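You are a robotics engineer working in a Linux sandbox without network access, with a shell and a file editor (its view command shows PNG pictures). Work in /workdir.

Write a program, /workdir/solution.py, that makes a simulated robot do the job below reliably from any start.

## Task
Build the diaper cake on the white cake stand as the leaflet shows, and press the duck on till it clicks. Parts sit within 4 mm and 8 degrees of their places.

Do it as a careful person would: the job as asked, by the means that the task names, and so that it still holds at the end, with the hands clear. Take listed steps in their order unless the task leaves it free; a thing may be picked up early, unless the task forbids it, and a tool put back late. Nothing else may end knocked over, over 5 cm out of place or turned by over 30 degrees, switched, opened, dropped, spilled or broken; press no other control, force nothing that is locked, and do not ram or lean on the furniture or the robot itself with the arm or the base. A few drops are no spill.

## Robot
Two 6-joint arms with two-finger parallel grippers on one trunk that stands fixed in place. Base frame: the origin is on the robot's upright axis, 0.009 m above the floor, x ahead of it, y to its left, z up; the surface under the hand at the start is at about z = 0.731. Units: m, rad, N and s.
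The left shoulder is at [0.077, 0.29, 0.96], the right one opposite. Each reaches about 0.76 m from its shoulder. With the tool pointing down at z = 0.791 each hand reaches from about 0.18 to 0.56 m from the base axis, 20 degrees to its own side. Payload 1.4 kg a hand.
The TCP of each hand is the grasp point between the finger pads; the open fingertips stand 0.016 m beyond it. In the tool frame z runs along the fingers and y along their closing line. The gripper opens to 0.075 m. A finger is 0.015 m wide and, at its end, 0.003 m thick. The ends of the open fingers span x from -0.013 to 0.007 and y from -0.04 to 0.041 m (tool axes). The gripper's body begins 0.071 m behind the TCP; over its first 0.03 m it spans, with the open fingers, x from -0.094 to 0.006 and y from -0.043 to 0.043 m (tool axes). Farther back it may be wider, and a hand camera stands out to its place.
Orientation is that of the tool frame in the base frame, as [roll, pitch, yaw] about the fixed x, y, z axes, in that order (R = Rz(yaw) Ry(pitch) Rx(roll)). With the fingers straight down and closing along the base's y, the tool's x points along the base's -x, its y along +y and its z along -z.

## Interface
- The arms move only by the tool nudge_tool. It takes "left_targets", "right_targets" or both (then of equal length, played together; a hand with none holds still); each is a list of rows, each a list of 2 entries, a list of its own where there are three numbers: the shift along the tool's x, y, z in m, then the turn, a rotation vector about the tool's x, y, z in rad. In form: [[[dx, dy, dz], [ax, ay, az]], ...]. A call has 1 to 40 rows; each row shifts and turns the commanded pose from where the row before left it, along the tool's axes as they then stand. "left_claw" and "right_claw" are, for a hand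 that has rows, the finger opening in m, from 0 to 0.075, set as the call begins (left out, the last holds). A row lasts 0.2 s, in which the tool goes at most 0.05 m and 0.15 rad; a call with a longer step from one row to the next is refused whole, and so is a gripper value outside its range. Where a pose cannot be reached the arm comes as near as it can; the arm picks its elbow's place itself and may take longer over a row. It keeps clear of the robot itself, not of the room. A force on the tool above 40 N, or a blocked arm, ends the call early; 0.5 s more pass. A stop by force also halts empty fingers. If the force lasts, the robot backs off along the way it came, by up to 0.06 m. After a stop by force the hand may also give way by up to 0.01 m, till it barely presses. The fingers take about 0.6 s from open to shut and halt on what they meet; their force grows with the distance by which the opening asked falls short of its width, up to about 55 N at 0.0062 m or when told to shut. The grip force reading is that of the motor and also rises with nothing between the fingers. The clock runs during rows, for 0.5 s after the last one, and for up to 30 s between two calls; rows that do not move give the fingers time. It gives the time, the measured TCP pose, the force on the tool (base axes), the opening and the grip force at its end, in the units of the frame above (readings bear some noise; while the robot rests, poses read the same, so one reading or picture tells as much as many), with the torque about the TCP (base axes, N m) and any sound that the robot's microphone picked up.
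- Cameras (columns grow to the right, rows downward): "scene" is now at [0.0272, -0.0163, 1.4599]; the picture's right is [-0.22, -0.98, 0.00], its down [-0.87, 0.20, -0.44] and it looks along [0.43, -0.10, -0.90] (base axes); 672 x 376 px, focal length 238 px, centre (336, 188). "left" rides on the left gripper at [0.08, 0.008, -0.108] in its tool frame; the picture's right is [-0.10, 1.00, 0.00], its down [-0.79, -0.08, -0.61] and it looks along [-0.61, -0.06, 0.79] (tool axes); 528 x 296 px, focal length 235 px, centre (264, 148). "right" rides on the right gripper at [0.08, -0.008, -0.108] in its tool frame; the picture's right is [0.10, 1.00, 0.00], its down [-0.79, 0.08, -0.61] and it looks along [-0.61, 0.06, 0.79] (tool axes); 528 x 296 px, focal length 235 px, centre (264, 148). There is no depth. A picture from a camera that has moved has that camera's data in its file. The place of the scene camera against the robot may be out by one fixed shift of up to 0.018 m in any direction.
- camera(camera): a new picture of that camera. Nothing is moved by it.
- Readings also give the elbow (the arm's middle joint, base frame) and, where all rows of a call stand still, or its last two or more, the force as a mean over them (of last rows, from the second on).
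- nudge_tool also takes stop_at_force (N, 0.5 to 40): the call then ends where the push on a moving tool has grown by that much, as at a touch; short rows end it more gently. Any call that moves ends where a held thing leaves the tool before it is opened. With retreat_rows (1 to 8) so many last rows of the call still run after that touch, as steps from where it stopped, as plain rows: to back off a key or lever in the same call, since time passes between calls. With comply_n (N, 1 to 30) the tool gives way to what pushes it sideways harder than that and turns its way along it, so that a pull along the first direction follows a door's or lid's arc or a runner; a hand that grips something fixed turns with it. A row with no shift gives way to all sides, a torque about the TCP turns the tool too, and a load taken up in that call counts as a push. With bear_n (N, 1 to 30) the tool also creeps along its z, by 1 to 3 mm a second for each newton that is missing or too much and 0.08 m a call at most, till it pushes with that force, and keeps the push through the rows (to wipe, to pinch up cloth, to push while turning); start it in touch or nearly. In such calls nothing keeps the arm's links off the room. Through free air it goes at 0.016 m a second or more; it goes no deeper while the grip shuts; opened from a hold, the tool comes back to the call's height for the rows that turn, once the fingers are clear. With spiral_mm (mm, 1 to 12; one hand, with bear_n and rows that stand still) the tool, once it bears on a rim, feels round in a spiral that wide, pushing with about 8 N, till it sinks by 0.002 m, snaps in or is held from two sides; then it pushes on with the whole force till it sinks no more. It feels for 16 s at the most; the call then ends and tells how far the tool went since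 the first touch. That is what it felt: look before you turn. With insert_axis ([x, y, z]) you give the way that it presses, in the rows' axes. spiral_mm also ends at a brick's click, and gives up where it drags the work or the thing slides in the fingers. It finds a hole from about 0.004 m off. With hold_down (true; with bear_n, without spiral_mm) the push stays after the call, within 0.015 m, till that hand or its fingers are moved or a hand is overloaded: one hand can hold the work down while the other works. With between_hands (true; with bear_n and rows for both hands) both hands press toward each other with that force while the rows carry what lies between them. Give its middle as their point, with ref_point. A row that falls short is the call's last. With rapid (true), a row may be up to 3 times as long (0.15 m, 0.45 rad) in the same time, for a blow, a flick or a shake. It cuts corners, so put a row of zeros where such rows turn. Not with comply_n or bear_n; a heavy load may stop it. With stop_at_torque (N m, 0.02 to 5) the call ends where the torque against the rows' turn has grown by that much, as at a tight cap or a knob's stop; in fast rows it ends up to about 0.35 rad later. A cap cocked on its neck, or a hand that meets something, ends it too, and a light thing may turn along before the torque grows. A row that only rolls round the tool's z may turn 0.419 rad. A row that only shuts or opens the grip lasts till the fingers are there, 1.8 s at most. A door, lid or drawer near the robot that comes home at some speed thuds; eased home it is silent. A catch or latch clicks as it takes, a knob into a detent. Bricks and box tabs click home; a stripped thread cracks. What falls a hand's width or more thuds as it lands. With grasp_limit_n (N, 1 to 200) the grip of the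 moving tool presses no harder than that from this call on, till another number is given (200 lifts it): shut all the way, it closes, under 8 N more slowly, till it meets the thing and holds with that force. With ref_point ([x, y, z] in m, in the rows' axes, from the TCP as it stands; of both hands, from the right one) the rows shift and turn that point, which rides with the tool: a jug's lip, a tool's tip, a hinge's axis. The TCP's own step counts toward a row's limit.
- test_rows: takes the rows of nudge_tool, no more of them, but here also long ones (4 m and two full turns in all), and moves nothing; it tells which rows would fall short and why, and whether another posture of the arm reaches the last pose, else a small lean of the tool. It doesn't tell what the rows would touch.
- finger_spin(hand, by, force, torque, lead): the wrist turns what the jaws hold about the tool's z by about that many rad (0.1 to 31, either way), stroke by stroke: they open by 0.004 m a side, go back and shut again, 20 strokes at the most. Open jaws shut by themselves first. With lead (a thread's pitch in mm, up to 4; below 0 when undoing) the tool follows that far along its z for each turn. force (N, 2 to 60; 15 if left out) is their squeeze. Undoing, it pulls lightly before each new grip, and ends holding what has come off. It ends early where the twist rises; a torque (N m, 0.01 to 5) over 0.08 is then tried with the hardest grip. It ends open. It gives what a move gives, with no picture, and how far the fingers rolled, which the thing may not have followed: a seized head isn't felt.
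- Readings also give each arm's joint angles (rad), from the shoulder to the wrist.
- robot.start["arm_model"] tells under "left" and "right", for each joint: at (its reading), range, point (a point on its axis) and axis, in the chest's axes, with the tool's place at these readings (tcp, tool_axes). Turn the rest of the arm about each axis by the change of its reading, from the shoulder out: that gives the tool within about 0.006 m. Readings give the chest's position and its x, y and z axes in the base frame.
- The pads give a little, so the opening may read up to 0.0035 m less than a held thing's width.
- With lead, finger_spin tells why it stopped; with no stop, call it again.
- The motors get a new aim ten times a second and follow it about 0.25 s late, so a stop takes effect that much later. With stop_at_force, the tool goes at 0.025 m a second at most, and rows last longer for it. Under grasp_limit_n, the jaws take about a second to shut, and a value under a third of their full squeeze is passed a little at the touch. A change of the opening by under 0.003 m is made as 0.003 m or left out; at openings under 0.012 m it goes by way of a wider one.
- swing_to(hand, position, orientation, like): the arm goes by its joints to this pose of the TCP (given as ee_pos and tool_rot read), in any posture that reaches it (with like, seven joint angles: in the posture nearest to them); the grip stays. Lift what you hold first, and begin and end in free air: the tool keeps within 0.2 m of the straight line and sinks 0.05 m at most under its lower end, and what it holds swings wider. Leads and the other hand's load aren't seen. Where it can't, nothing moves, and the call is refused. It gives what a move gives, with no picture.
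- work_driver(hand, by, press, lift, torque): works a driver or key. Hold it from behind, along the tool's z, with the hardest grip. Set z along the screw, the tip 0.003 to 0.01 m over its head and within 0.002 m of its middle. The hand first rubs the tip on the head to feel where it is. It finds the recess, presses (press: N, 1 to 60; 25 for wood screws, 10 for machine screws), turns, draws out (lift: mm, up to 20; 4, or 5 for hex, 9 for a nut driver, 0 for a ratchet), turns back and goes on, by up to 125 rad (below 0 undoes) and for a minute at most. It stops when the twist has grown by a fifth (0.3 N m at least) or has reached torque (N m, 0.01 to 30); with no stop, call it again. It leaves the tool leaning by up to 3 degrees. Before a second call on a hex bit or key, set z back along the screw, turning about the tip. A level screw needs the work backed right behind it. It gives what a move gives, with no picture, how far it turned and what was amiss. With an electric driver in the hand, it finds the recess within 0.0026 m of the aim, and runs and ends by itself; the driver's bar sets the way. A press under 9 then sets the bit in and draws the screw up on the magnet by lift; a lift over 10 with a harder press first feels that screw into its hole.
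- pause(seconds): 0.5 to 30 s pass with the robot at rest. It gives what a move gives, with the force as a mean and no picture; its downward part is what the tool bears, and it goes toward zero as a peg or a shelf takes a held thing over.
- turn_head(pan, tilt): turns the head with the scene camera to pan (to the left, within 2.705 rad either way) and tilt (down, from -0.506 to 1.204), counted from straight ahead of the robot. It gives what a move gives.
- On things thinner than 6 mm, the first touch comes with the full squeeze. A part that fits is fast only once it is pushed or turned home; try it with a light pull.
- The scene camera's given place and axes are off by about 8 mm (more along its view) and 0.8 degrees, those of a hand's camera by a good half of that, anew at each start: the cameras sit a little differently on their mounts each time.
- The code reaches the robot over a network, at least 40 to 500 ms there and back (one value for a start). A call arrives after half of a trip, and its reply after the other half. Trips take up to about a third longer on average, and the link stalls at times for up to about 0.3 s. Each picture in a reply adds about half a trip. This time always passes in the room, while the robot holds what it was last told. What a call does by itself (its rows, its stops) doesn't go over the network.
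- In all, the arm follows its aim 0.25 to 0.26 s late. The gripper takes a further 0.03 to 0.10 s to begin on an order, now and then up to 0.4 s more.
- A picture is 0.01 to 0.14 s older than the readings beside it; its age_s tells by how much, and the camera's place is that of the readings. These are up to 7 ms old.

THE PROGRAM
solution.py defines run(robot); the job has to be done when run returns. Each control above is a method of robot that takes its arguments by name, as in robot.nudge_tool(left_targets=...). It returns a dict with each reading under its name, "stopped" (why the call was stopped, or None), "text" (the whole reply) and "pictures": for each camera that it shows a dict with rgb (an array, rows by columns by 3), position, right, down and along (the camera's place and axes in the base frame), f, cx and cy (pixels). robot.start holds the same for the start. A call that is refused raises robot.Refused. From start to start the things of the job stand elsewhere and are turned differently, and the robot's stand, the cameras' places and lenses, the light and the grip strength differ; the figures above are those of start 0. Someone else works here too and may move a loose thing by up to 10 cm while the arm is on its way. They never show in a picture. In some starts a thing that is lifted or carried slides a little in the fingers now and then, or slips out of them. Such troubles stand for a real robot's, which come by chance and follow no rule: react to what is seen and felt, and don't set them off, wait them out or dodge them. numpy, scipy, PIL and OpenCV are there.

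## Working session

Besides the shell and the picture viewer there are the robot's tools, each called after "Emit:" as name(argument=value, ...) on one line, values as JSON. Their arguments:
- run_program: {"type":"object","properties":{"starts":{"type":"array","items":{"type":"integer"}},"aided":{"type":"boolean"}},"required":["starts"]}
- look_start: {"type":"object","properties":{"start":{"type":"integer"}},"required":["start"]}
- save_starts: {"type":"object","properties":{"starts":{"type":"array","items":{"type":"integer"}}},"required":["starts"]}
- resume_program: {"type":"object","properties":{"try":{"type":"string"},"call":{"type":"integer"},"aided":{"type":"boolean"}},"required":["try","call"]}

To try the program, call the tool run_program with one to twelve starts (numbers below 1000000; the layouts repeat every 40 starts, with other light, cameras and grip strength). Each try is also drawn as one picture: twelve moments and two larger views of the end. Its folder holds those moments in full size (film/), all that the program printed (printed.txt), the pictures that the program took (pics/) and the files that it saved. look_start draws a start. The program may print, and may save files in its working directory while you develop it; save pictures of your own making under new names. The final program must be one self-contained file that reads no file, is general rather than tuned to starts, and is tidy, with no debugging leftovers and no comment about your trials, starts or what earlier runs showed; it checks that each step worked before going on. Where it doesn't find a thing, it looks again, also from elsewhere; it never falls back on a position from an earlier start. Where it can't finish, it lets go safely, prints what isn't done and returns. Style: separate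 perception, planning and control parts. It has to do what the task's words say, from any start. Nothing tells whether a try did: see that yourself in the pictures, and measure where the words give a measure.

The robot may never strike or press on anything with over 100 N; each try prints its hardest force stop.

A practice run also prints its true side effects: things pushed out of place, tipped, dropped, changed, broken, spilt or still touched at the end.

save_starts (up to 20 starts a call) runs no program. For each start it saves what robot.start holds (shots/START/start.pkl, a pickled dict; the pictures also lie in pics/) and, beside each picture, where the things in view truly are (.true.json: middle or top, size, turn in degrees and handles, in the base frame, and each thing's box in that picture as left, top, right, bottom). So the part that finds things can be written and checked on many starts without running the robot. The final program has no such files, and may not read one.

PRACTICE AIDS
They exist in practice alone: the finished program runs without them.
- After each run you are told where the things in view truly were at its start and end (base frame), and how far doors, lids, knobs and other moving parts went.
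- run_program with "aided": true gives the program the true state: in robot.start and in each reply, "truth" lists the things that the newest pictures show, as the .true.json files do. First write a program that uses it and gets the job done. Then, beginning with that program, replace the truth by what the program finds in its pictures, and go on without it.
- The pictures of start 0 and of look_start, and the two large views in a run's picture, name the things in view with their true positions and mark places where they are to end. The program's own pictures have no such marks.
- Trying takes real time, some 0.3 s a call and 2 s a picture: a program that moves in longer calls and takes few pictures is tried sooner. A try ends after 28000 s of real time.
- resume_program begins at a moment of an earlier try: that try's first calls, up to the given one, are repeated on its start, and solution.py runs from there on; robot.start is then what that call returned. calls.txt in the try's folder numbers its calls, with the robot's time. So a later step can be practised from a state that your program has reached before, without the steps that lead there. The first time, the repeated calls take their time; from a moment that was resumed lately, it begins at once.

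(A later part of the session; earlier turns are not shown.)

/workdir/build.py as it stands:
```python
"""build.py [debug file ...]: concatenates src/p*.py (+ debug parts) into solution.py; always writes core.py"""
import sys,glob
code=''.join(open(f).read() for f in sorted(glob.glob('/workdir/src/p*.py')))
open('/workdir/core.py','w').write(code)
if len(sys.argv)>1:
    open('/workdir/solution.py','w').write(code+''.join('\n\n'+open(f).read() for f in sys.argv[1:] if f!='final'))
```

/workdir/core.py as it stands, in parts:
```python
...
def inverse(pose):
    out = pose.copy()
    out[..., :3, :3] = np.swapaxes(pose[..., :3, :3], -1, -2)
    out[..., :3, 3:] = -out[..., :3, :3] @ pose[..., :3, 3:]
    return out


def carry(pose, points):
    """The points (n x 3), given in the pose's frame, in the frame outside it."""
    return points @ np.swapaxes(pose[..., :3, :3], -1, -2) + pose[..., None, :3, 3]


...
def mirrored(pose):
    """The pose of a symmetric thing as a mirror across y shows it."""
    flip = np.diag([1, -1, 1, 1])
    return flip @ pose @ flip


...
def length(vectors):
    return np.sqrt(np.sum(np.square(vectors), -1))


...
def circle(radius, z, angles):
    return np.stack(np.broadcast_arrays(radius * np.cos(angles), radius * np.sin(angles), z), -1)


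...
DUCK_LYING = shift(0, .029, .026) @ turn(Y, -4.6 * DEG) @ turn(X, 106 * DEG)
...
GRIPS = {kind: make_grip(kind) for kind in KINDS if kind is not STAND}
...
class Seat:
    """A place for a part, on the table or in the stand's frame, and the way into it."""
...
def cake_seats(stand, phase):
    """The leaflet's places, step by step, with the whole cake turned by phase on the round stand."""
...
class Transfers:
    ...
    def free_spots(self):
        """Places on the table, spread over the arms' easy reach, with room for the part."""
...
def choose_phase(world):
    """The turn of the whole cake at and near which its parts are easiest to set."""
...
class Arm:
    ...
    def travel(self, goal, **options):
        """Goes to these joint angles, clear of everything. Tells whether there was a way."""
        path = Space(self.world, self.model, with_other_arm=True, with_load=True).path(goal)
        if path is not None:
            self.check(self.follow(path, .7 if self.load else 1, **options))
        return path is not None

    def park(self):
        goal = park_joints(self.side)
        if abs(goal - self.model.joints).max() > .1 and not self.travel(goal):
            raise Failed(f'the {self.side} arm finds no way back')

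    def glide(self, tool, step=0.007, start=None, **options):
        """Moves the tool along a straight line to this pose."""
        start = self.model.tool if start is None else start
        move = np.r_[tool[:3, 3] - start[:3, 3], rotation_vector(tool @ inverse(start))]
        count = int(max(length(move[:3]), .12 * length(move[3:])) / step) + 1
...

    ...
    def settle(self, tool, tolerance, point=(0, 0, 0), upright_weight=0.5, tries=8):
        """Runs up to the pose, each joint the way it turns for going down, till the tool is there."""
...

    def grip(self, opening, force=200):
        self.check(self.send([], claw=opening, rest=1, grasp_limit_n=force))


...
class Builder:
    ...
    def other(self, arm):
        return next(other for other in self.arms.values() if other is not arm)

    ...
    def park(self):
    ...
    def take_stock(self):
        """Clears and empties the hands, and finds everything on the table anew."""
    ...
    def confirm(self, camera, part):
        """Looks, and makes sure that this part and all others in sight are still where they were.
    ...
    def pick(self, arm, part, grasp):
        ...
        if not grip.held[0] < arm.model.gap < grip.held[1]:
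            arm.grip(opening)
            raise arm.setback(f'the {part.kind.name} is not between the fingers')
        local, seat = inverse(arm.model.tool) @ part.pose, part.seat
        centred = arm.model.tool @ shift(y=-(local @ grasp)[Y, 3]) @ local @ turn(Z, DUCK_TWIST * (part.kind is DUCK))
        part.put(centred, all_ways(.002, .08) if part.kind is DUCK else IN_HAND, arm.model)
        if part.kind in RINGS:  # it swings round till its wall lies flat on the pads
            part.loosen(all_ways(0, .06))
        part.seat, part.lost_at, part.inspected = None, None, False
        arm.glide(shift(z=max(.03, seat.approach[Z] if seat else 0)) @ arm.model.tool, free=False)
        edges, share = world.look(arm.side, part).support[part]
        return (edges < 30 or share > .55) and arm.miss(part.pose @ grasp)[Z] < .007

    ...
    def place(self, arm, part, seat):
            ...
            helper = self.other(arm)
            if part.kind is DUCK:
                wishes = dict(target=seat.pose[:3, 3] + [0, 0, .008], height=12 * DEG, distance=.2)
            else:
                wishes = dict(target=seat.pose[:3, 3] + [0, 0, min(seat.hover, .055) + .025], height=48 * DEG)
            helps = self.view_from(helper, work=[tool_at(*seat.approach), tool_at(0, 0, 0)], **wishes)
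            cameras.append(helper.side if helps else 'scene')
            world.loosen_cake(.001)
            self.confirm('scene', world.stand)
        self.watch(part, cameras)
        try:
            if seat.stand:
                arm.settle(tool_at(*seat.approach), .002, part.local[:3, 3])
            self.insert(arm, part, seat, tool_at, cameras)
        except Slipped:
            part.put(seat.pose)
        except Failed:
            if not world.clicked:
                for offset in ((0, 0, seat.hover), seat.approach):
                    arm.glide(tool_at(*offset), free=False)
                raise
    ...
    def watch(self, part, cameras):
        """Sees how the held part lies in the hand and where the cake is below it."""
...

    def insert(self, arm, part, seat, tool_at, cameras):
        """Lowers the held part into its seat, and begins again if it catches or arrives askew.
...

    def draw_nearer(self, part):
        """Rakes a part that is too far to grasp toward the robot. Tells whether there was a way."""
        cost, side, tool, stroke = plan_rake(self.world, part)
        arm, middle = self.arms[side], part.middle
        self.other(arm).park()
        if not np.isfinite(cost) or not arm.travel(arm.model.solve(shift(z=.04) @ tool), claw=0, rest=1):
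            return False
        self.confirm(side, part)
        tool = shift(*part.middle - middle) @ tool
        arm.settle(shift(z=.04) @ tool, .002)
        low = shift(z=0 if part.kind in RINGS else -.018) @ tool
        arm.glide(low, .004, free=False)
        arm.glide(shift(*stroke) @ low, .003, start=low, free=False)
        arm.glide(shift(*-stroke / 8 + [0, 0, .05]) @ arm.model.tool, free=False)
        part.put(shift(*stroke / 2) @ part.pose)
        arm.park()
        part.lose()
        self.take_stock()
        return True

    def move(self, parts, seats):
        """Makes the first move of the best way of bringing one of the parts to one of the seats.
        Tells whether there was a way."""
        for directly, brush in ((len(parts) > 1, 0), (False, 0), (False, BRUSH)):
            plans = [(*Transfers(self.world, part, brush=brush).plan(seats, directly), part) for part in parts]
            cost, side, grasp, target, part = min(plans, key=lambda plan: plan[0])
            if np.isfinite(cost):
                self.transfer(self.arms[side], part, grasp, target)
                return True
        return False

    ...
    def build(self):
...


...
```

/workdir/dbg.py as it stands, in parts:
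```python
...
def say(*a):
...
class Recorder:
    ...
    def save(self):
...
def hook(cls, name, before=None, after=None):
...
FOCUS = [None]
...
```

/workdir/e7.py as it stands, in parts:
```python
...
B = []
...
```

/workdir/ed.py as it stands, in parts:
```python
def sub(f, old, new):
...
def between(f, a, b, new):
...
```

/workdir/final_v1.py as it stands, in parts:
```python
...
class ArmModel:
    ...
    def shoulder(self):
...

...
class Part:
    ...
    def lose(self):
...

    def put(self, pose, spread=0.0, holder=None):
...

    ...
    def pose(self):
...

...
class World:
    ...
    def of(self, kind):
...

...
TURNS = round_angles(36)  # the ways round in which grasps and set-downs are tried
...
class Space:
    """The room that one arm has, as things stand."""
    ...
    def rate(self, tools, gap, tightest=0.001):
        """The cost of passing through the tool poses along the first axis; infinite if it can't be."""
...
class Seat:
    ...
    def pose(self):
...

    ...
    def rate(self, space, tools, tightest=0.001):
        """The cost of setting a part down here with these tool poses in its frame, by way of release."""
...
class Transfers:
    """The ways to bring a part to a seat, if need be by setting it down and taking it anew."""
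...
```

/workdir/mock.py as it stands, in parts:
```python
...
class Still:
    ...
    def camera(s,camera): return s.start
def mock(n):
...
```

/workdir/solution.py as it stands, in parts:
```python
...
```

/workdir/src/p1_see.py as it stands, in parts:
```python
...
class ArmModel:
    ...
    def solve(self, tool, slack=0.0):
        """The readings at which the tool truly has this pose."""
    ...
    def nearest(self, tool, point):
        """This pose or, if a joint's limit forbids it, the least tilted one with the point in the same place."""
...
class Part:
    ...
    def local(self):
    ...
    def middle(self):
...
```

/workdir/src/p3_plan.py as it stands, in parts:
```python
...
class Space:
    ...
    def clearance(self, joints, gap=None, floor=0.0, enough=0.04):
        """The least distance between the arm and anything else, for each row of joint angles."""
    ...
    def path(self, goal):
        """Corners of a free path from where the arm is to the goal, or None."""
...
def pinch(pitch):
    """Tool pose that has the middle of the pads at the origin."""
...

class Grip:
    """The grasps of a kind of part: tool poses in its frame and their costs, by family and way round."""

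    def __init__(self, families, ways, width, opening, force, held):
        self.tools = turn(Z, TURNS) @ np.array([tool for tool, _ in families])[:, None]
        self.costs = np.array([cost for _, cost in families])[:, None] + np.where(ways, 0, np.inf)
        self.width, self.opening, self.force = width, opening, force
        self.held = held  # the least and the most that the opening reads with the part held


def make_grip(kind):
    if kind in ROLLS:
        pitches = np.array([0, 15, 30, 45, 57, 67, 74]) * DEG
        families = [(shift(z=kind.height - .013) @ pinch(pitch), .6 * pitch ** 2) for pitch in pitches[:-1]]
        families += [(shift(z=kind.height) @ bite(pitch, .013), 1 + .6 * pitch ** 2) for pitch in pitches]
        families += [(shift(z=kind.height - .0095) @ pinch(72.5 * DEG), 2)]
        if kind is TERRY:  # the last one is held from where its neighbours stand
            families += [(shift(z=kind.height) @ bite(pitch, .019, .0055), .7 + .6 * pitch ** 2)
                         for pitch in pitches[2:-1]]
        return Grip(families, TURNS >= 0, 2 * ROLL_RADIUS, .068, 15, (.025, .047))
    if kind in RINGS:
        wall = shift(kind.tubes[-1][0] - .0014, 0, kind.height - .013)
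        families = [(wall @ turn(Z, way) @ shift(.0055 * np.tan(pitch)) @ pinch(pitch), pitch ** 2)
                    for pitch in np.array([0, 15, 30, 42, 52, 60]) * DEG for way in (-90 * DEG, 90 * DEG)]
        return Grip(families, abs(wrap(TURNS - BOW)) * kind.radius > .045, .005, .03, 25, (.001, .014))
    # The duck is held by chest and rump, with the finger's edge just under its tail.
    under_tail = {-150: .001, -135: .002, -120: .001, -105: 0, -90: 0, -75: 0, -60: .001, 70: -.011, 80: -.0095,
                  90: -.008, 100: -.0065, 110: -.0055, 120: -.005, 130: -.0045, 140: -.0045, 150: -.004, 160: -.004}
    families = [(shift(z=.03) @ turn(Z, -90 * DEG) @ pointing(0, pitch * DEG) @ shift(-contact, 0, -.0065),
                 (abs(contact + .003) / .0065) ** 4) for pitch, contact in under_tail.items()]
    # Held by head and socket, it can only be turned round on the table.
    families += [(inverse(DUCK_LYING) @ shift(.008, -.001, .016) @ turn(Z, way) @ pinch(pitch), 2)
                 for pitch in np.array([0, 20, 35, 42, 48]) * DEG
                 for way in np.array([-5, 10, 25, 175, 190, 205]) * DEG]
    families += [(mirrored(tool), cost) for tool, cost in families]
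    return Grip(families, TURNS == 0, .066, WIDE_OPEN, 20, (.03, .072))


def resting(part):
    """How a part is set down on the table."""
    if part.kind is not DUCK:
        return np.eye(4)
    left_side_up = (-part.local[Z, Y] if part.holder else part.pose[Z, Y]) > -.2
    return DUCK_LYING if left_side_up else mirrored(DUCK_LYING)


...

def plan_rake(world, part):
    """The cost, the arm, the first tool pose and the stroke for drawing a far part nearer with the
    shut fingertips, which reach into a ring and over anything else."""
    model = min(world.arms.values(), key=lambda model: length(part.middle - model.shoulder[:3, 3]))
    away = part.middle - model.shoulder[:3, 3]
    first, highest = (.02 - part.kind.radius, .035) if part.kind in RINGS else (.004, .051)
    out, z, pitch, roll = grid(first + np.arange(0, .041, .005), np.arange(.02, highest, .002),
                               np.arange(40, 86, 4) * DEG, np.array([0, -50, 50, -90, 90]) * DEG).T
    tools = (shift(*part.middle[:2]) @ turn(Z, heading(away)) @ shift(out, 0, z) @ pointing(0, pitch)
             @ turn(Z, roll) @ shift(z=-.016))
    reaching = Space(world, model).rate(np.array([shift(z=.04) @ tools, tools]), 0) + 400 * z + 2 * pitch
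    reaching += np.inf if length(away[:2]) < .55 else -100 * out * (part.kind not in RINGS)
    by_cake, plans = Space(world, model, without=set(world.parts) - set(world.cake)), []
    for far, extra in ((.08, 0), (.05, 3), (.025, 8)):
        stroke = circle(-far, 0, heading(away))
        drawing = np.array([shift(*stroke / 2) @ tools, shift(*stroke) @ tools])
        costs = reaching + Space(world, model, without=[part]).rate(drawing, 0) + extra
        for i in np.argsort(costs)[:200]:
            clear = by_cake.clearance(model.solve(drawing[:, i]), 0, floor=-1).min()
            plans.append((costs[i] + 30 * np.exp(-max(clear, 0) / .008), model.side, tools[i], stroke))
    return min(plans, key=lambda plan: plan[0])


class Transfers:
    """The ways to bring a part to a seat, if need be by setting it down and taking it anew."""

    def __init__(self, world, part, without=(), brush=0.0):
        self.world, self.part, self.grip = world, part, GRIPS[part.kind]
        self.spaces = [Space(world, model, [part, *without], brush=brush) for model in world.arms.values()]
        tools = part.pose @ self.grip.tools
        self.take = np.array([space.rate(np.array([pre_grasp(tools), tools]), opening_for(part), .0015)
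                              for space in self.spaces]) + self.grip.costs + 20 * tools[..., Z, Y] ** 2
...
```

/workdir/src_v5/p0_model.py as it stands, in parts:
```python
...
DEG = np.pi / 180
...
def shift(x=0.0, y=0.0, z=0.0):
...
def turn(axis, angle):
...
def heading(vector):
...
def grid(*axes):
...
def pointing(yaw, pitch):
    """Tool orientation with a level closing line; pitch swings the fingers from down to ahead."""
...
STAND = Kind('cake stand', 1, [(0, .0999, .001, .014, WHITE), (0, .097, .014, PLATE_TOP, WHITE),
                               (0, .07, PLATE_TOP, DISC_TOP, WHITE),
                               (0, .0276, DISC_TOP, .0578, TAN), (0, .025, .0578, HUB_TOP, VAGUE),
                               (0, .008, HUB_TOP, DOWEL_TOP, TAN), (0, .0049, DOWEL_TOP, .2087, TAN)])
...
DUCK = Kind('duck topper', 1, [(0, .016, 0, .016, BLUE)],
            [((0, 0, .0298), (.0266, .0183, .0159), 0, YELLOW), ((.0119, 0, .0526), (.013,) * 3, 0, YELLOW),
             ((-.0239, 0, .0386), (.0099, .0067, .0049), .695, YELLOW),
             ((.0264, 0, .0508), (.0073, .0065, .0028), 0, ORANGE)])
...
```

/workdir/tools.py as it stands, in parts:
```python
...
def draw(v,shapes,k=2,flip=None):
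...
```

Emit:
resume_program(try="030_start233", call=596, aided=true)

```text
start 233: the program ran to its end; ended at 977 s after 4 calls; force stops 0; side effects: none; picture: runs/041_start233/film.png
truly, at the start (base frame, m): cake stand middle [0.434, -0.039, 0.843], turned -94.0 degrees; ribbon band middle [0.513, 0.178, 0.761], turned -73.0 degrees; cake tier middle [0.614, -0.201, 0.76], turned 0.0 degrees; diaper roll middle [0.337, 0.405, 0.78], turned -146.0 degrees; diaper roll middle [0.367, 0.114, 0.78], turned -160.0 degrees; diaper roll middle [0.273, -0.174, 0.78], turned -24.0 degrees; diaper roll middle [0.268, -0.007, 0.78], turned -114.0 degrees; diaper roll middle [0.3, 0.208, 0.78], turned -179.0 degrees; diaper roll middle [0.334, 0.302, 0.78], turned 12.0 degrees; diaper roll middle [0.427, 0.345, 0.78], turned 5.0 degrees; terry roll middle [0.25, -0.344, 0.78], turned 172.0 degrees; terry roll middle [0.292, -0.27, 0.78], turned 180.0 degrees; terry roll middle [0.577, -0.379, 0.78], turned 171.0 degrees; terry roll middle [0.447, -0.225, 0.78], turned 37.0 degrees; duck topper middle [0.372, -0.477, 0.754], turned 62.0 degrees
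truly, at the end (base frame, m): cake stand middle [0.434, -0.039, 0.843], turned -94.0 degrees; ribbon band middle [0.435, -0.037, 0.777], turned 133.0 degrees; cake tier middle [0.434, -0.038, 0.866], turned 133.0 degrees; diaper roll middle [0.397, -0.071, 0.801], turned 103.0 degrees; diaper roll middle [0.436, -0.089, 0.801], turned -133.0 degrees; diaper roll middle [0.451, 0.008, 0.801], turned -17.0 degrees; diaper roll middle [0.473, -0.067, 0.801], turned 174.0 degrees; diaper roll middle [0.386, -0.029, 0.801], turned -131.0 degrees; diaper roll middle [0.409, 0.006, 0.801], turned -23.0 degrees; terry roll middle [0.404, -0.038, 0.89], turned -121.0 degrees; terry roll middle [0.434, -0.008, 0.89], turned -176.0 degrees; terry roll middle [0.432, -0.069, 0.89], turned -126.0 degrees; terry roll middle [0.464, -0.04, 0.89], turned 45.0 degrees; duck topper middle [0.322, -0.356, 0.771], turned 101.0 degrees; wide purple spool middle [0.349, 0.588, 0.772], turned -1.0 degrees; wide pink spool middle [0.349, 0.656, 0.772], turned -1.0 degrees
[0.3095, -0.2528, 0.801] 0.0525 7.2
[0.3528, -0.2668, 0.9294] 0.0372 0.1 stopped in row 10 (right hand): the held thing left the tool; the commanded pose is now the measured one thud
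None [([0.322, -0.356, 0.771], 0)]
None
```

```bash
cd /workdir && cp final_v1.py solution.py && sed -n 95,149p src/p0_model.py && cat > t_far.py <<'E'
from mock import *
w=mock(21);m=w.arms['right'];sp=Space(w,m,without=w.parts)
d=w.of(DUCK)[0];away=d.middle-m.shoulder[:3,3];print(away,[(d.pose@e[0])[:3,3].round(3) for e in DUCK.eggs])
for roll in (0,15,30,45,60,75,90,105,120):
    far,p,z=grid(np.arange(.6,.78,.002),np.arange(40,86,1)*DEG,[.02,.024]).T
    o=''
    for gap in (.0,.036,.046):
        tools=shift(*m.shoulder[:2,3])@turn(Z,heading(away))@shift(far,0,z)@pointing(0,p)@turn(Z,roll*DEG)@shift(z=-.016)
        ok=np.isfinite(sp.rate(tools[None],gap,0.0))
        for zz in (.02,.024):
            k=ok&(z==zz);i=np.argmax(far*k);o+=f'  {far[i]*k[i]:.3f}/{p[i]/DEG:.0f}'
        o+=' |'
    print(roll,o)
# upright duck
for p in w.parts:
    if p.kind not in (STAND,DUCK): p.lose()
for x,y in ((.27,-.3),(.35,-.35),(.45,-.3),(.6,-.35),(.3,0)):
    o=''
    for yaw in TURNS[::3]:
        d.put(shift(x,y)@turn(Z,yaw));o+=f' {Transfers(w,d).take.min():.0f}'
    print(x,y,o)
E
python t_far.py
```

```text
def round_angles(count):
    return np.arange(count) * 2 * np.pi / count


def circle(radius, z, angles):
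    return np.stack(np.broadcast_arrays(radius * np.cos(angles), radius * np.sin(angles), z), -1)


def grid(*axes):
    return np.stack(np.meshgrid(*axes, indexing='ij'), -1).reshape(-1, len(axes)).astype(float)


def pointing(yaw, pitch):
    """Tool orientation with a level closing line; pitch swings the fingers from down to ahead."""
    return turn(Z, yaw) @ turn(Y, np.pi - pitch)


# ---- The arms ----

TABLE_HEIGHT = 0.738  # nominal; the cameras find the true one
JOINT_AXES = (Z, Y, Y, Y, X, Z)
LINKS = shift(*np.array([[.02, 0, 0], [0, 0, .264], [-.06, 0, .245], [0, 0, .074], [0, 0, 0],
                         [.044, 0, .1663]]).T)
JOINT_LOW = np.array([-2.0, -1.5, 0.34, -1.53, -1.5, -2.05])
JOINT_HIGH = np.array([2.0, 2.05, 3.0, 1.53, 1.5, 2.05])
WIDE_OPEN = 0.075


def link_frames(joints):
    """The frames of the six joints and of the tool, from the shoulder."""
    frames, pose = [], np.eye(4)
    for i, axis in enumerate(JOINT_AXES):
        frames.append(pose @ turn(axis, joints[..., i]))
        pose = frames[-1] @ LINKS[i]
    return np.stack(frames + [pose], -3)


def solve_joints(tool):
    """Joint angles for tool poses given from the shoulder; too far a pose gives a straight elbow."""
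    wrist = (tool @ inverse(LINKS[5]))[..., :3, 3]
    swing = heading(wrist)
    local = turn(Z, -swing) @ tool
    slope = np.arctan2(local[..., 0, 2], local[..., 2, 2]) % (2 * np.pi)
    out = length(wrist[..., :2]) - LINKS[0, X, 3] - LINKS[3, Z, 3] * np.sin(slope)
    up = wrist[..., 2] - LINKS[3, Z, 3] * np.cos(slope)
    upper, fore = length(LINKS[1:3, :3, 3])
    bend = np.arccos(np.clip((out ** 2 + up ** 2 - upper ** 2 - fore ** 2) / (2 * upper * fore), -1, 1))
    shoulder = np.arctan2(out, up) - np.arctan2(fore * np.sin(bend), upper + fore * np.cos(bend))
    elbow = bend - np.arctan2(LINKS[2, X, 3], LINKS[2, Z, 3])
    return np.stack([swing, shoulder, elbow, slope - shoulder - elbow,
                     np.arcsin(np.clip(-local[..., 1, 2], -1, 1)),
                     np.arctan2(local[..., 1, 0], local[..., 1, 1])], -1)

[ 0.73 -0.12 -0.21] [array([ 0.79, -0.43,  0.02]), array([ 0.78, -0.4 ,  0.01]), array([ 0.81, -0.43,  0.01]), array([ 0.77, -0.4 ,  0.01])]
0   0.722/57  0.726/58 |  0.722/57  0.726/58 |  0.722/57  0.726/58 |
15   0.724/57  0.730/59 |  0.724/57  0.730/59 |  0.724/57  0.730/59 |
30   0.730/59  0.736/61 |  0.730/59  0.736/61 |  0.730/59  0.736/61 |
45   0.742/63  0.746/65 |  0.742/63  0.746/65 |  0.742/63  0.746/65 |
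60   0.754/69  0.756/70 |  0.754/69  0.756/70 |  0.722/53  0.756/70 |
75   0.758/71  0.760/73 |  0.756/69  0.760/73 |  0.720/50  0.752/65 |
90   0.758/69  0.760/71 |  0.756/67  0.760/71 |  0.730/52  0.758/68 |
105   0.754/62  0.756/63 |  0.746/57  0.750/59 |  0.732/50  0.746/56 |
120   0.624/40  0.624/40 |  0.624/40  0.624/40 |  0.624/40  0.624/40 |
0.27 -0.3  inf inf inf inf inf inf inf inf inf inf inf inf
0.35 -0.35  inf inf inf inf inf inf inf inf inf inf inf inf
0.45 -0.3  inf inf inf inf inf inf inf inf inf inf inf inf
0.6 -0.35  inf inf inf inf inf inf inf inf inf inf inf inf
0.3 0  inf inf inf inf inf inf inf inf inf inf inf inf
```

```bash
cd /workdir && head -40 e8.py; echo ------; head -40 e9.py; grep -n "class Part" -A75 src/p1_see.py
```

```text
def run(robot):
    b = Builder(robot); arm = b.arms['right']; rng = np.random.default_rng(1); out = []
    b.arms['left'].follow([[b.arms['left'].model.joints[0], .1, 1.6, 1.3, 0, 0], park_joints('left')])
    home = np.array([0.2, .45, 1.3, 1.1, 0, 0]); arm.follow([[arm.model.joints[0], .1, 1.6, 1.3, 0, 0], [.2, .1, 1.3, 1.1, 0, 0]])
    while len(out) < 700:
        x, y = rng.uniform(.17, .36), rng.uniform(-.6, .2)
        R = pointing(rng.uniform(-np.pi, np.pi), rng.choice([0, 0, 15, 30, 45, 60, 90]) * DEG)
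        zs = np.linspace(.25, .02, 30)
        q = solve_joints(inverse(arm.model.nominal_shoulder) @ shift(x, y, zs) @ R)
        q = q[joint_room(q) > .01]
        if len(q) < 10 or abs(np.diff(q, axis=0)).max() > .2: continue
        far = np.r_[q[0, 0] * .3, .1, 1.2, q[0, 3:]]
        path = np.vstack([np.linspace(arm.aim, far, 5), np.linspace(far, q[0], 6)[1:-1], q])
        try: r = robot.test_rows(right_targets=arm.steps(path).round(7).tolist())
        except robot.Refused as e: r = {'text': 'refused ' + str(e)}
        out.append((path[1:], r['text']))
    pickle.dump(out, open('body.pkl', 'wb'))
------
_init = Failed.__init__
Failed.__init__ = lambda s, *a: (say('FAILED', *a), _init(s, *a))[1]
hook(Builder, 'inspect', after=lambda b, o, p: p.kind not in ROLLS and say('BOW', p.oriented, state(b.world, p)))
hook(Builder, 'release', after=lambda b, o, arm, part, seat, c: say('RELEASED', f'misfit {seat.misfit(part):.2f}', state(b.world, part)))
MOST_SETBACKS = 5
def run(robot):
    robot = Recorder(robot); b = Builder(robot)
    def choose():
        w = b.world; w.stand.anchor = shift(*w.stand.anchor[:3, 3])
        b.seats = {DUCK: cake_seats(w.stand, choose_phase(w) + np.pi)[DUCK]}
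    b.choose_seats = choose
    try: b.build()
    except Exception: print(traceback.format_exc()[-400:])
    robot.camera(camera='scene')
    robot.save()
142:class Part:
143-    """A part, with its pose in the world or, while held, in the holder's tool frame."""
144-
145-    def __init__(self, belief, kind):
146-        self.belief, self.kind = belief, kind
147-        self.slot = belief.new_slot(np.zeros(6))
148-        self.anchor = self.pivot = self.holder = None
149-        self.seat = None  # its place in the cake, while it is there
150-        self.lost_at = None  # the seat at which it went missing
151-        self.oriented = kind not in RINGS  # a ring's yaw is known only once its bow is seen
152-        self.inspected = False  # whether a ring's bow has been looked for since it was set down
153-        self.placings = 0
154-
155-    def lose(self):
156-        self.lost_at = self.seat or self.lost_at
157-        self.anchor = self.holder = self.seat = None
158-        self.oriented, self.inspected = self.kind not in RINGS, False
159-
160-    def put(self, pose, spread=0.0, holder=None):
161-        self.anchor, self.holder = pose if holder is None else inverse(holder.tool) @ pose, holder
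162-        self.pivot = shift(*pose[:3] @ [0, 0, self.kind.height / 2, 1]) if holder is None else np.eye(4)
163-        self.belief.restart(self.slot, spread)
164-
165-    def loosen(self, spread):
166-        self.belief.loosen([self.slot], spread)
167-
168-    @property
169-    def local(self):
170-        return displaced(self.pivot, self.belief.mean[self.slot]) @ inverse(self.pivot) @ self.anchor
171-
172-    @property
173-    def pose(self):
174-        return self.local if self.holder is None else self.holder.tool @ self.local
175-
176-    @property
177-    def middle(self):
178-        return self.pose[:3] @ [0, 0, self.kind.height / 2, 1]
179-
180-    @property
181-    def doubt(self):
182-        """How it can have moved unnoticed: between the pads, or on its support."""
183-        if self.holder:
184-            return np.array([.006, .0005, .006, .02, .15, .02]) if self.kind is not DUCK else all_ways(.004, .15)
185-        if self.seat:
186-            return on_table(.0007 if self.kind in PEGGED else .004, .15 * (self.kind is DUCK))
187-        return on_table(.012, .15 * (self.pose[Z, Z] < .9 or self.kind is DUCK))
188-
189-    def effect(self):
190-        if self.holder is None:
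191-            return self.belief.effect(self.slot, self.middle)
192-        tool = self.holder.tool
193-        return self.holder.effect() + self.belief.effect(self.slot, tool[:3, 3], tool[:3, :3])
194-
195-
196-def soft_step(value):
197-    return 0.5 + 0.5 * np.tanh(value / 2)
198-
199-
200-def sample(image, pixels):
201-    pixels = pixels.astype(np.float32)
202-    return cv2.remap(image, pixels[..., 0], pixels[..., 1], cv2.INTER_LINEAR, borderMode=cv2.BORDER_REPLICATE)
203-
204-
205-def classify(rgb, balance):
206-    """How much each pixel looks like wood, white, blue, yellow and orange. A picture that shows much
207-    of the table, the warmest large surface, renews its camera's colour balance."""
208-    red, green, blue = cv2.split(cv2.GaussianBlur(rgb, (0, 0), .7))
209-    warmth, tint = (red - blue) / (red + blue + 10), (green - red) / (green + red + 10)
210-    hue = (warmth - tint) * (abs(warmth + 2 * tint - .04) < .11) * (red > 70)
211-    table = (hue > .06) & (abs(hue - (.32 - balance @ [1, -1] if balance.any() else np.percentile(hue, 94))) < .11)
212-    if table.mean() > .1:
213-        balance[:] = .225 - np.median(warmth[table]), -.095 - np.median(tint[table])
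214-    warmth, tint = warmth + balance[0], tint + balance[1]
215-    warm = soft_step((warmth - tint - .18) / .025)
216-    cold = soft_step((tint - warmth - .2) / .03) * soft_step((blue - 55) / 6)
217-    yellow = warm * soft_step((warmth + 2 * tint - .17) / .015)
```

```bash
cd /workdir && grep -n "class ArmModel" -A85 src/p1_see.py | sed -n 1,90p | cut -d- -f2- ; grep -n "def carry" -A6 src/p0_model.py;  grep -n "def mirrored" -A6 src/p0_model.py
```

```text
58:class ArmModel:
    """Where an arm truly is, given its readings."""

    def __init__(self, belief, side):
        self.belief, self.side = belief, side
        self.nominal_shoulder = shift(.06, .3 * SIDES[side], .96 - TABLE_HEIGHT)
        self.shoulder_slot = belief.new_slot([.003, .003, .003, .015, .015, 0])
        self.offset_slot = belief.new_slot([.012, .015, .02, .03, .03, .03])
        self.slack_slot = belief.new_slot([.0015, .0007, .0007, .001, .002, .002])
        self.sag_slot = belief.new_slot([0, .006, .006, .01, .01, .01])
        self.tool_slot = belief.new_slot(all_ways(.002, .01))
        self.joints, self.gap = np.zeros(6), WIDE_OPEN
        self.slack = np.zeros(6)  # from -1 to 1: which way each joint moved last
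        self.mount = None  # the hand camera in the tool frame
        self.calibrated = False
        self.setbacks = []  # joint angles at which something went wrong

    @property
    def shoulder(self):
        return displaced(self.nominal_shoulder, self.belief.mean[self.shoulder_slot])

    @property
    def tool_error(self):
        return displaced(np.eye(4), self.belief.mean[self.tool_slot])

    @property
    def tool(self):
        return self.frames(self.joints, self.slack)[6]

    @staticmethod
    def levers(joints):
        """The lever with which the hand's weight turns each joint."""
        frames = link_frames(joints)
        axes = np.stack([frames[..., i, :3, axis] for i, axis in enumerate(JOINT_AXES)], -2)
        arm = carry(frames[..., 6, :, :], np.array([[-.025, 0, -.09]])) - frames[..., :6, :3, 3]
        return axes[..., Y] * arm[..., X] - axes[..., X] * arm[..., Y]

    def loosen(self, spread):
        self.belief.loosen([self.offset_slot], spread)

    def joint_errors(self, joints, slack):
        mean = self.belief.mean
        return mean[self.offset_slot] + mean[self.slack_slot] * slack + mean[self.sag_slot] * self.levers(joints)

    def frames(self, joints, slack=0.0):
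        frames = self.shoulder @ link_frames(joints + self.joint_errors(joints, slack))
        frames[..., 6, :, :] = frames[..., 6, :, :] @ self.tool_error
        return frames

    def solve(self, tool, slack=0.0):
        """The readings at which the tool truly has this pose."""
        joints = solve_joints(inverse(self.shoulder) @ tool @ inverse(self.tool_error))
        return joints - self.joint_errors(joints - self.belief.mean[self.offset_slot], slack)

    def nearest(self, tool, point):
        """This pose or, if a joint's limit forbids it, the least tilted one with the point in the same place."""
        joints, low, high = self.solve(tool), JOINT_LOW + .012, JOINT_HIGH - .012
        if (joints >= low).all() and (joints <= high).all():
            return tool

        def misfit(angles):
            pose = self.frames(angles)[6]
            return np.r_[1000 * (pose - tool)[:3] @ np.r_[point, 1], 10 * rotation_vector(inverse(tool) @ pose)]

        return self.frames(least_squares(misfit, joints.clip(low + .001, high - .001), bounds=(low, high)).x)[6]

    def effect(self):
        frames = self.frames(self.joints, self.slack)
        motion = (self.belief.effect(self.shoulder_slot, frames[0, :3, 3])
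                  + self.belief.effect(self.tool_slot, frames[6, :3, 3], frames[6, :3, :3]))
        axes = frames[range(6), :3, JOINT_AXES]
        per_joint = np.c_[np.cross(frames[:6, :3, 3], axes), axes].T
        motion[:, self.offset_slot] = per_joint
        motion[:, self.slack_slot] = per_joint * self.slack
        motion[:, self.sag_slot] = per_joint * self.levers(self.joints)
        return motion

    def pieces(self, joints=None):
        """Hand and links as groups of balls in the world."""
        frames = self.frames(self.joints, self.slack) if joints is None else self.frames(joints)
        groups = [(6, balls) for balls in hand_pieces(self.gap)] + list(LINK_BALLS.items())
        return [np.c_[carry(frames[i], balls[:, :3]), balls[:, 3]] for i, balls in groups]


class Part:
    """A part, with its pose in the world or, while held, in the holder's tool frame."""
62:def carry(pose, points):
63-    """The points (n x 3), given in the pose's frame, in the frame outside it."""
64-    return points @ np.swapaxes(pose[..., :3, :3], -1, -2) + pose[..., None, :3, 3]
65-
66-
67-def displaced(pose, step):
68-    """The pose shifted by step[:3] and turned about its own origin by step[3:]."""
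75:def mirrored(pose):
76-    """The pose of a symmetric thing as a mirror across y shows it."""
77-    flip = np.diag([1, -1, 1, 1])
78-    return flip @ pose @ flip
79-
80-
81-def rotation_vector(pose):
```

```bash
cd /workdir && python - <<'E'
import sys; sys.path.insert(0,'/workdir')
from ed import *
between('p3', 'def plan_rake(world, part):', 'class Transfers:', '''def rakes(part, aim):
    """Ways to put the shut fingertips into a ring or over anything else, reaching out in this direction:
    the opening, the tool poses stage by stage, and the costs."""
    first, highest = (.02 - part.kind.radius, .035) if part.kind in RINGS else (.004, .051)
    out, z, pitch, roll = grid(first + np.arange(0, .041, .005), np.arange(.02, highest, .002),
                               np.arange(40, 86, 4) * DEG, np.array([0, -50, 50, -90, 90]) * DEG).T
    tools = (shift(*part.middle[:2]) @ turn(Z, aim) @ shift(out, 0, z) @ pointing(0, pitch)
             @ turn(Z, roll) @ shift(z=-.016))
    return 0, np.array([shift(z=.04) @ tools, tools]), 400 * z + 2 * pitch - 100 * out * (part.kind not in RINGS)


def nips(duck, aim):
    """Like rakes, but surer: ways to slide the open fingertips round the duck's head or socket."""
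    socket, up, past, yaw, pitch, roll = grid([0, 1], [0, .002, .004], [-.002, .002, .006], [-.2, 0, .2],
                                              np.arange(48, 76, 3) * DEG, np.arange(-105, 106, 15) * DEG).T
    centres = carry(duck.pose, np.where(socket[:, None], [0, 0, .008], DUCK.eggs[1][0][:3, 3]))
    tools = shift(*centres.T) @ shift(z=up) @ pointing(aim + yaw, pitch) @ turn(Z, roll) @ shift(z=past - .016)
    askew = socket * (tools[:, :3, Y] @ duck.pose[:3, Z])
    costs = np.where(abs(askew) < .3, 40 * askew ** 2 + 300 * up - 1000 * past - 15, np.inf)
    return .042, tools @ shift(z=np.array([[-.04], [-.02], [-.01], [0]])), costs


class Draw(NamedTuple):
    """How a part that is too far for a grasp is drawn nearer."""
    cost: float
    side: str
    opening: float
    stages: np.ndarray  # tool poses in the part's frame, up to the touch
    stroke: np.ndarray


def plan_draw(world, part):
    model = min(world.arms.values(), key=lambda model: length(part.middle - model.shoulder[:3, 3]))
    away = part.middle - model.shoulder[:3, 3]
    by_cake, draws = Space(world, model, without=set(world.parts) - set(world.cake)), []
    for ways in (rakes, nips) if part.kind is DUCK else (rakes,):
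        opening, stages, reaching = ways(part, heading(away))
        reaching += Space(world, model).rate(stages, opening) if length(away[:2]) > .55 else np.inf
        stages, reaching = stages[:, np.argsort(reaching)[:1000]], np.sort(reaching)[:1000]
        for far, extra in ((.08, 0), (.05, 3), (.025, 8)):
            stroke = circle(-far, 0, heading(away))
            drawing = np.array([shift(*stroke / 2) @ stages[-1], shift(*stroke) @ stages[-1]])
            costs = reaching + Space(world, model, without=[part]).rate(drawing, opening) + extra
            for i in np.argsort(costs)[:200]:
                clear = by_cake.clearance(model.solve(drawing[:, i]), opening, floor=-1).min()
                cost = costs[i] + 30 * np.exp(-max(clear, 0) / .008)
                draws.append(Draw(cost, model.side, opening, inverse(part.pose) @ stages[:, i], stroke))
    return min(draws, key=lambda draw: draw.cost)


''')
between('p5', '    def draw_nearer(self, part):', '    def move(self, parts, seats):', '''    def draw_nearer(self, part):
        """Draws a part that is too far to grasp toward the robot. Tells whether there was a way."""
        cost, side, opening, stages, stroke = plan_draw(self.world, part)
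        arm = self.arms[side]
        self.other(arm).park()
        if not np.isfinite(cost) or not arm.travel(arm.model.solve(part.pose @ stages[0]), claw=opening, rest=1):
            return False
        self.confirm(side, part)
        ready, tool = part.pose @ stages[[0, -1]]
        arm.settle(ready, .002)
        if opening:
            arm.nip_and_draw(tool, stroke, opening)
        else:
            arm.rake(shift(z=0 if part.kind in RINGS else -.018) @ tool, stroke)
        part.put(shift(*stroke * (1 if opening else .5)) @ part.pose)
        arm.park()
        part.lose()
        self.take_stock()
        return True

''')
sub('p4', '''    def grip(self, opening, force=200):''', '''    def rake(self, tool, stroke):
        self.glide(tool, .004, free=False)
        self.glide(shift(*stroke) @ tool, .003, start=tool, free=False)
        self.glide(shift(*-stroke / 8 + [0, 0, .05]) @ self.model.tool, free=False)

    def nip_and_draw(self, tool, stroke, opening):
        for short in (.022, .01, 0):
            self.glide(self.model.nearest(tool @ shift(z=-short), (0, 0, .016)), .003)
            self.settle(self.model.nearest(tool @ shift(z=-short), (0, 0, .016)), .0015, upright_weight=1, tries=3)
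        self.grip(0, LIGHT_GRIP)
        self.glide(shift(*stroke) @ tool, .004, start=tool, free=False)
        self.grip(opening)
        self.glide(self.model.tool @ shift(z=-.04), .004)

    def grip(self, opening, force=200):''')
sub('p3', '''class Grip:
''', '''LIGHT_GRIP = 6  # N


class Grip:
''')
sub('p3', '''    families += [(mirrored(tool), cost) for tool, cost in families]
''', '''    # Standing on the table, it can only be held by its flanks.
    families += [(shift(z=.03) @ turn(Z, way) @ pinch(pitch), 12)
                 for pitch in np.array([0, 20, 35, 48]) * DEG for way in (0, np.pi)]
    families += [(mirrored(tool), cost) for tool, cost in families[:-8]]
''')
sub('p3', '''    if part.kind is not DUCK:
        return np.eye(4)
    left_side_up''', '''    stands = abs(part.local[Y, Y]) > .9 if part.holder else part.pose[Z, Z] > .9 and not part.seat
    if stands or part.kind is not DUCK:
        return np.eye(4)
    left_side_up''')
E
grep -n "families" src/p3_plan.py | sed -n 8,30p; cat ed.py
```

```text
238:        return Grip(families, TURNS >= 0, 2 * ROLL_RADIUS, .068, 15, (.025, .047))
241:        families = [(wall @ turn(Z, way) @ shift(.0055 * np.tan(pitch)) @ pinch(pitch), pitch ** 2)
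243:        return Grip(families, abs(wrap(TURNS - BOW)) * kind.radius > .045, .005, .03, 25, (.001, .014))
247:    families = [(shift(z=.03) @ turn(Z, -90 * DEG) @ pointing(0, pitch * DEG) @ shift(-contact, 0, -.0065),
250:    families += [(inverse(DUCK_LYING) @ shift(.008, -.001, .016) @ turn(Z, way) @ pinch(pitch), 2)
254:    families += [(shift(z=.03) @ turn(Z, way) @ pinch(pitch), 12)
256:    families += [(mirrored(tool), cost) for tool, cost in families[:-8]]
257:    return Grip(families, TURNS == 0, .066, WIDE_OPEN, 20, (.03, .072))
def sub(f, old, new):
    f='/workdir/src/'+[n for n in __import__('os').listdir('/workdir/src') if n.startswith(f)][0] if len(f)==2 else f
    s=open(f).read()
    assert s.count(old)==1,(f,s.count(old),old[:60])
    open(f,'w').write(s.replace(old,new))
def between(f, a, b, new):
    f='/workdir/src/'+[n for n in __import__('os').listdir('/workdir/src') if n.startswith(f)][0] if len(f)==2 else f
    s=open(f).read()
    assert s.count(a)==1,(f,s.count(a),a)
    i=s.index(a); j=s.index(b,i) if b else len(s)
    open(f,'w').write(s[:i]+new+s[j:])
```

```bash
cd /workdir && python - <<'E'
import sys; sys.path.insert(0,'/workdir')
from ed import *
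sub('p3', '''    families += [(mirrored(tool), cost) for tool, cost in families[:-8]]
''', '')
sub('p3', '''    # Standing on the table, it can''', '''    families += [(mirrored(tool), cost) for tool, cost in families]
    # Standing on the table, it can''')
sub('p5', '''        part.seat, part.lost_at, part.inspected = None, None, False
''', '''        part.seat, part.lost_at, part.inspected = None, None, False
        if part.kind is DUCK:  # out of a hard grip, it would shoot off the table if it slipped
            arm.grip(0, LIGHT_GRIP)
''')
sub('p5', '''            self.confirm('scene', world.stand)
        self.watch(part, cameras)
''', '''            self.confirm('scene', world.stand)
            if part.kind is DUCK:
                arm.grip(0, GRIPS[DUCK].force)
        self.watch(part, cameras)
''')
E
python build.py; cat > t_far2.py <<'E'
from mock import *
w=mock(21);m=w.arms['right']
d=w.of(DUCK)[0];away=d.middle-m.shoulder[:3,3];P=d.pose
for p in w.parts:
    if p.kind not in (STAND,DUCK): p.lose()
def desc():
    t0=time.time();r=plan_draw(w,d);t=d.pose@r.stages[-1];tip=(r.stages[-1]@[0,0,.016,1])
    q=m.solve(t)
    return f"{'G' if np.isfinite(Transfers(w,d).take.min()) else ''}{('sock' if tip[2]<.03 else 'head') if r.opening else 'rake'} {r.cost:.0f} r{q[5]/DEG:.0f} p{np.arccos(-t[2,2])/DEG:.0f}"
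t0=time.time();print(desc(),time.time()-t0)
for far in (.70,.735,.755):
    o=[]
    for yaw in TURNS[::3]:
        R=turn(Z,yaw)@DUCK_LYING;d.put(R);d.put(shift(*(m.shoulder[:3,3]+circle(far,0,heading(away))-d.middle)[:2])@R);o.append(desc())
    print(far,' | '.join(o))
for x,y in ((.22,-.2),(.27,-.3),(.45,-.3),(.6,-.35),(.7,-.35),(.3,0)):
    o=''
    for yaw in TURNS[::3]:
        d.put(shift(x,y)@turn(Z,yaw));o+=f' {Transfers(w,d).take.min():.0f}'
    print(x,y,o)
E
python t_far2.py
```

```text
sock -14 r-97 p57 1.3553564548492432
0.7 sock -16 r98 p48 | sock -17 r68 p48 | sock -19 r37 p57 | sock -19 r-9 p54 | sock -16 r-67 p51 | sock -16 r85 p48 | sock -16 r65 p54 | sock -15 r43 p60 | head -14 r-15 p54 | head -11 r-15 p54 | sock -15 r-43 p63 | sock -16 r-65 p54
0.735 sock -14 r97 p57 | sock -15 r-95 p54 | sock -17 r37 p57 | sock -17 r-29 p57 | sock -15 r-67 p57 | sock -15 r-97 p57 | sock -13 r63 p66 | head -7 r29 p57 | head -7 r-37 p57 | head -7 r-37 p57 | head 0 r-38 p57 | sock -13 r-63 p69
0.755 sock -12 r-78 p69 | sock -13 r-94 p60 | sock -15 r51 p63 | sock -15 r-44 p63 | sock -14 r94 p60 | sock -12 r-95 p66 | sock -6 r78 p72 | rake 24 r89 p76 | rake 24 r89 p76 | rake 24 r89 p76 | rake 24 r89 p76 | sock -3 r-63 p72
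0.22 -0.2  14 13 inf inf inf 14 14 13 inf inf inf 14
0.27 -0.3  12 12 12 12 12 12 12 12 12 12 12 12
0.45 -0.3  12 12 12 12 12 12 12 12 12 12 12 12
0.6 -0.35  12 12 13 inf 12 12 12 12 13 inf 12 12
0.7 -0.35  12 13 inf inf inf 12 12 13 inf inf inf 12
0.3 0  12 12 12 12 12 12 12 12 12 12 12 12
```

```bash
cd /workdir && cat > e10.py <<'E'
hook(Builder, 'draw_nearer', before=lambda b, p: (FOCUS.__setitem__(0, p), say('DRAW', p.kind.name, p.middle * 1e3, plan_draw(b.world, p)[:3])), after=lambda b, o, p: say('DRAWN', o, p.anchor is not None and p.middle * 1e3))
def run(robot):
    robot = Recorder(robot); b = Builder(robot); B.append(b); w = b.world
    def choose():
        w.stand.anchor = shift(*w.stand.anchor[:3, 3])
        b.seats = {DUCK: cake_seats(w.stand, choose_phase(w))[DUCK]}
        d = w.of(DUCK)[0]; before = d.middle
        print('draw', b.draw_nearer(d), before * 1e3, w.of(DUCK)[0].middle * 1e3)
        for _ in range(3):
            spots = Transfers(w, d).free_spots()[1:]
            if d.pose[Z, Z] > .9 or not b.move([d], [Seat(DUCK, shift(*s, .02) @ turn(Z, a)) for s in spots[::2] for a in TURNS[::3]]): break
        b.park(); d.lose(); b.take_stock(); print('upright', d.anchor is not None and d.pose[Z, Z])
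    b.choose_seats = choose
    try: b.build()
    except Exception: print(traceback.format_exc()[-400:])
    robot.camera(camera='scene')
    robot.save()
E
python build.py dbg.py e7.py e10.py; python - <<'E'
from mock import *
for n in (21,22,16,4,30,35):
    w=mock(n);print(n,plan_draw(w,w.of(DUCK)[0])[:3])
E
```

```text
21 (np.float64(-11.334733317809656), 'right', 0.042)
22 (np.float64(12.535569452910613), 'right', 0)
16 (np.float64(-6.3776085645308065), 'right', 0.042)
4 (np.float64(10.746090867415255), 'right', 0)
30 (np.float64(-9.766523592892995), 'right', 0.042)
35 (np.float64(-17.737188208626414), 'right', 0.042)
```

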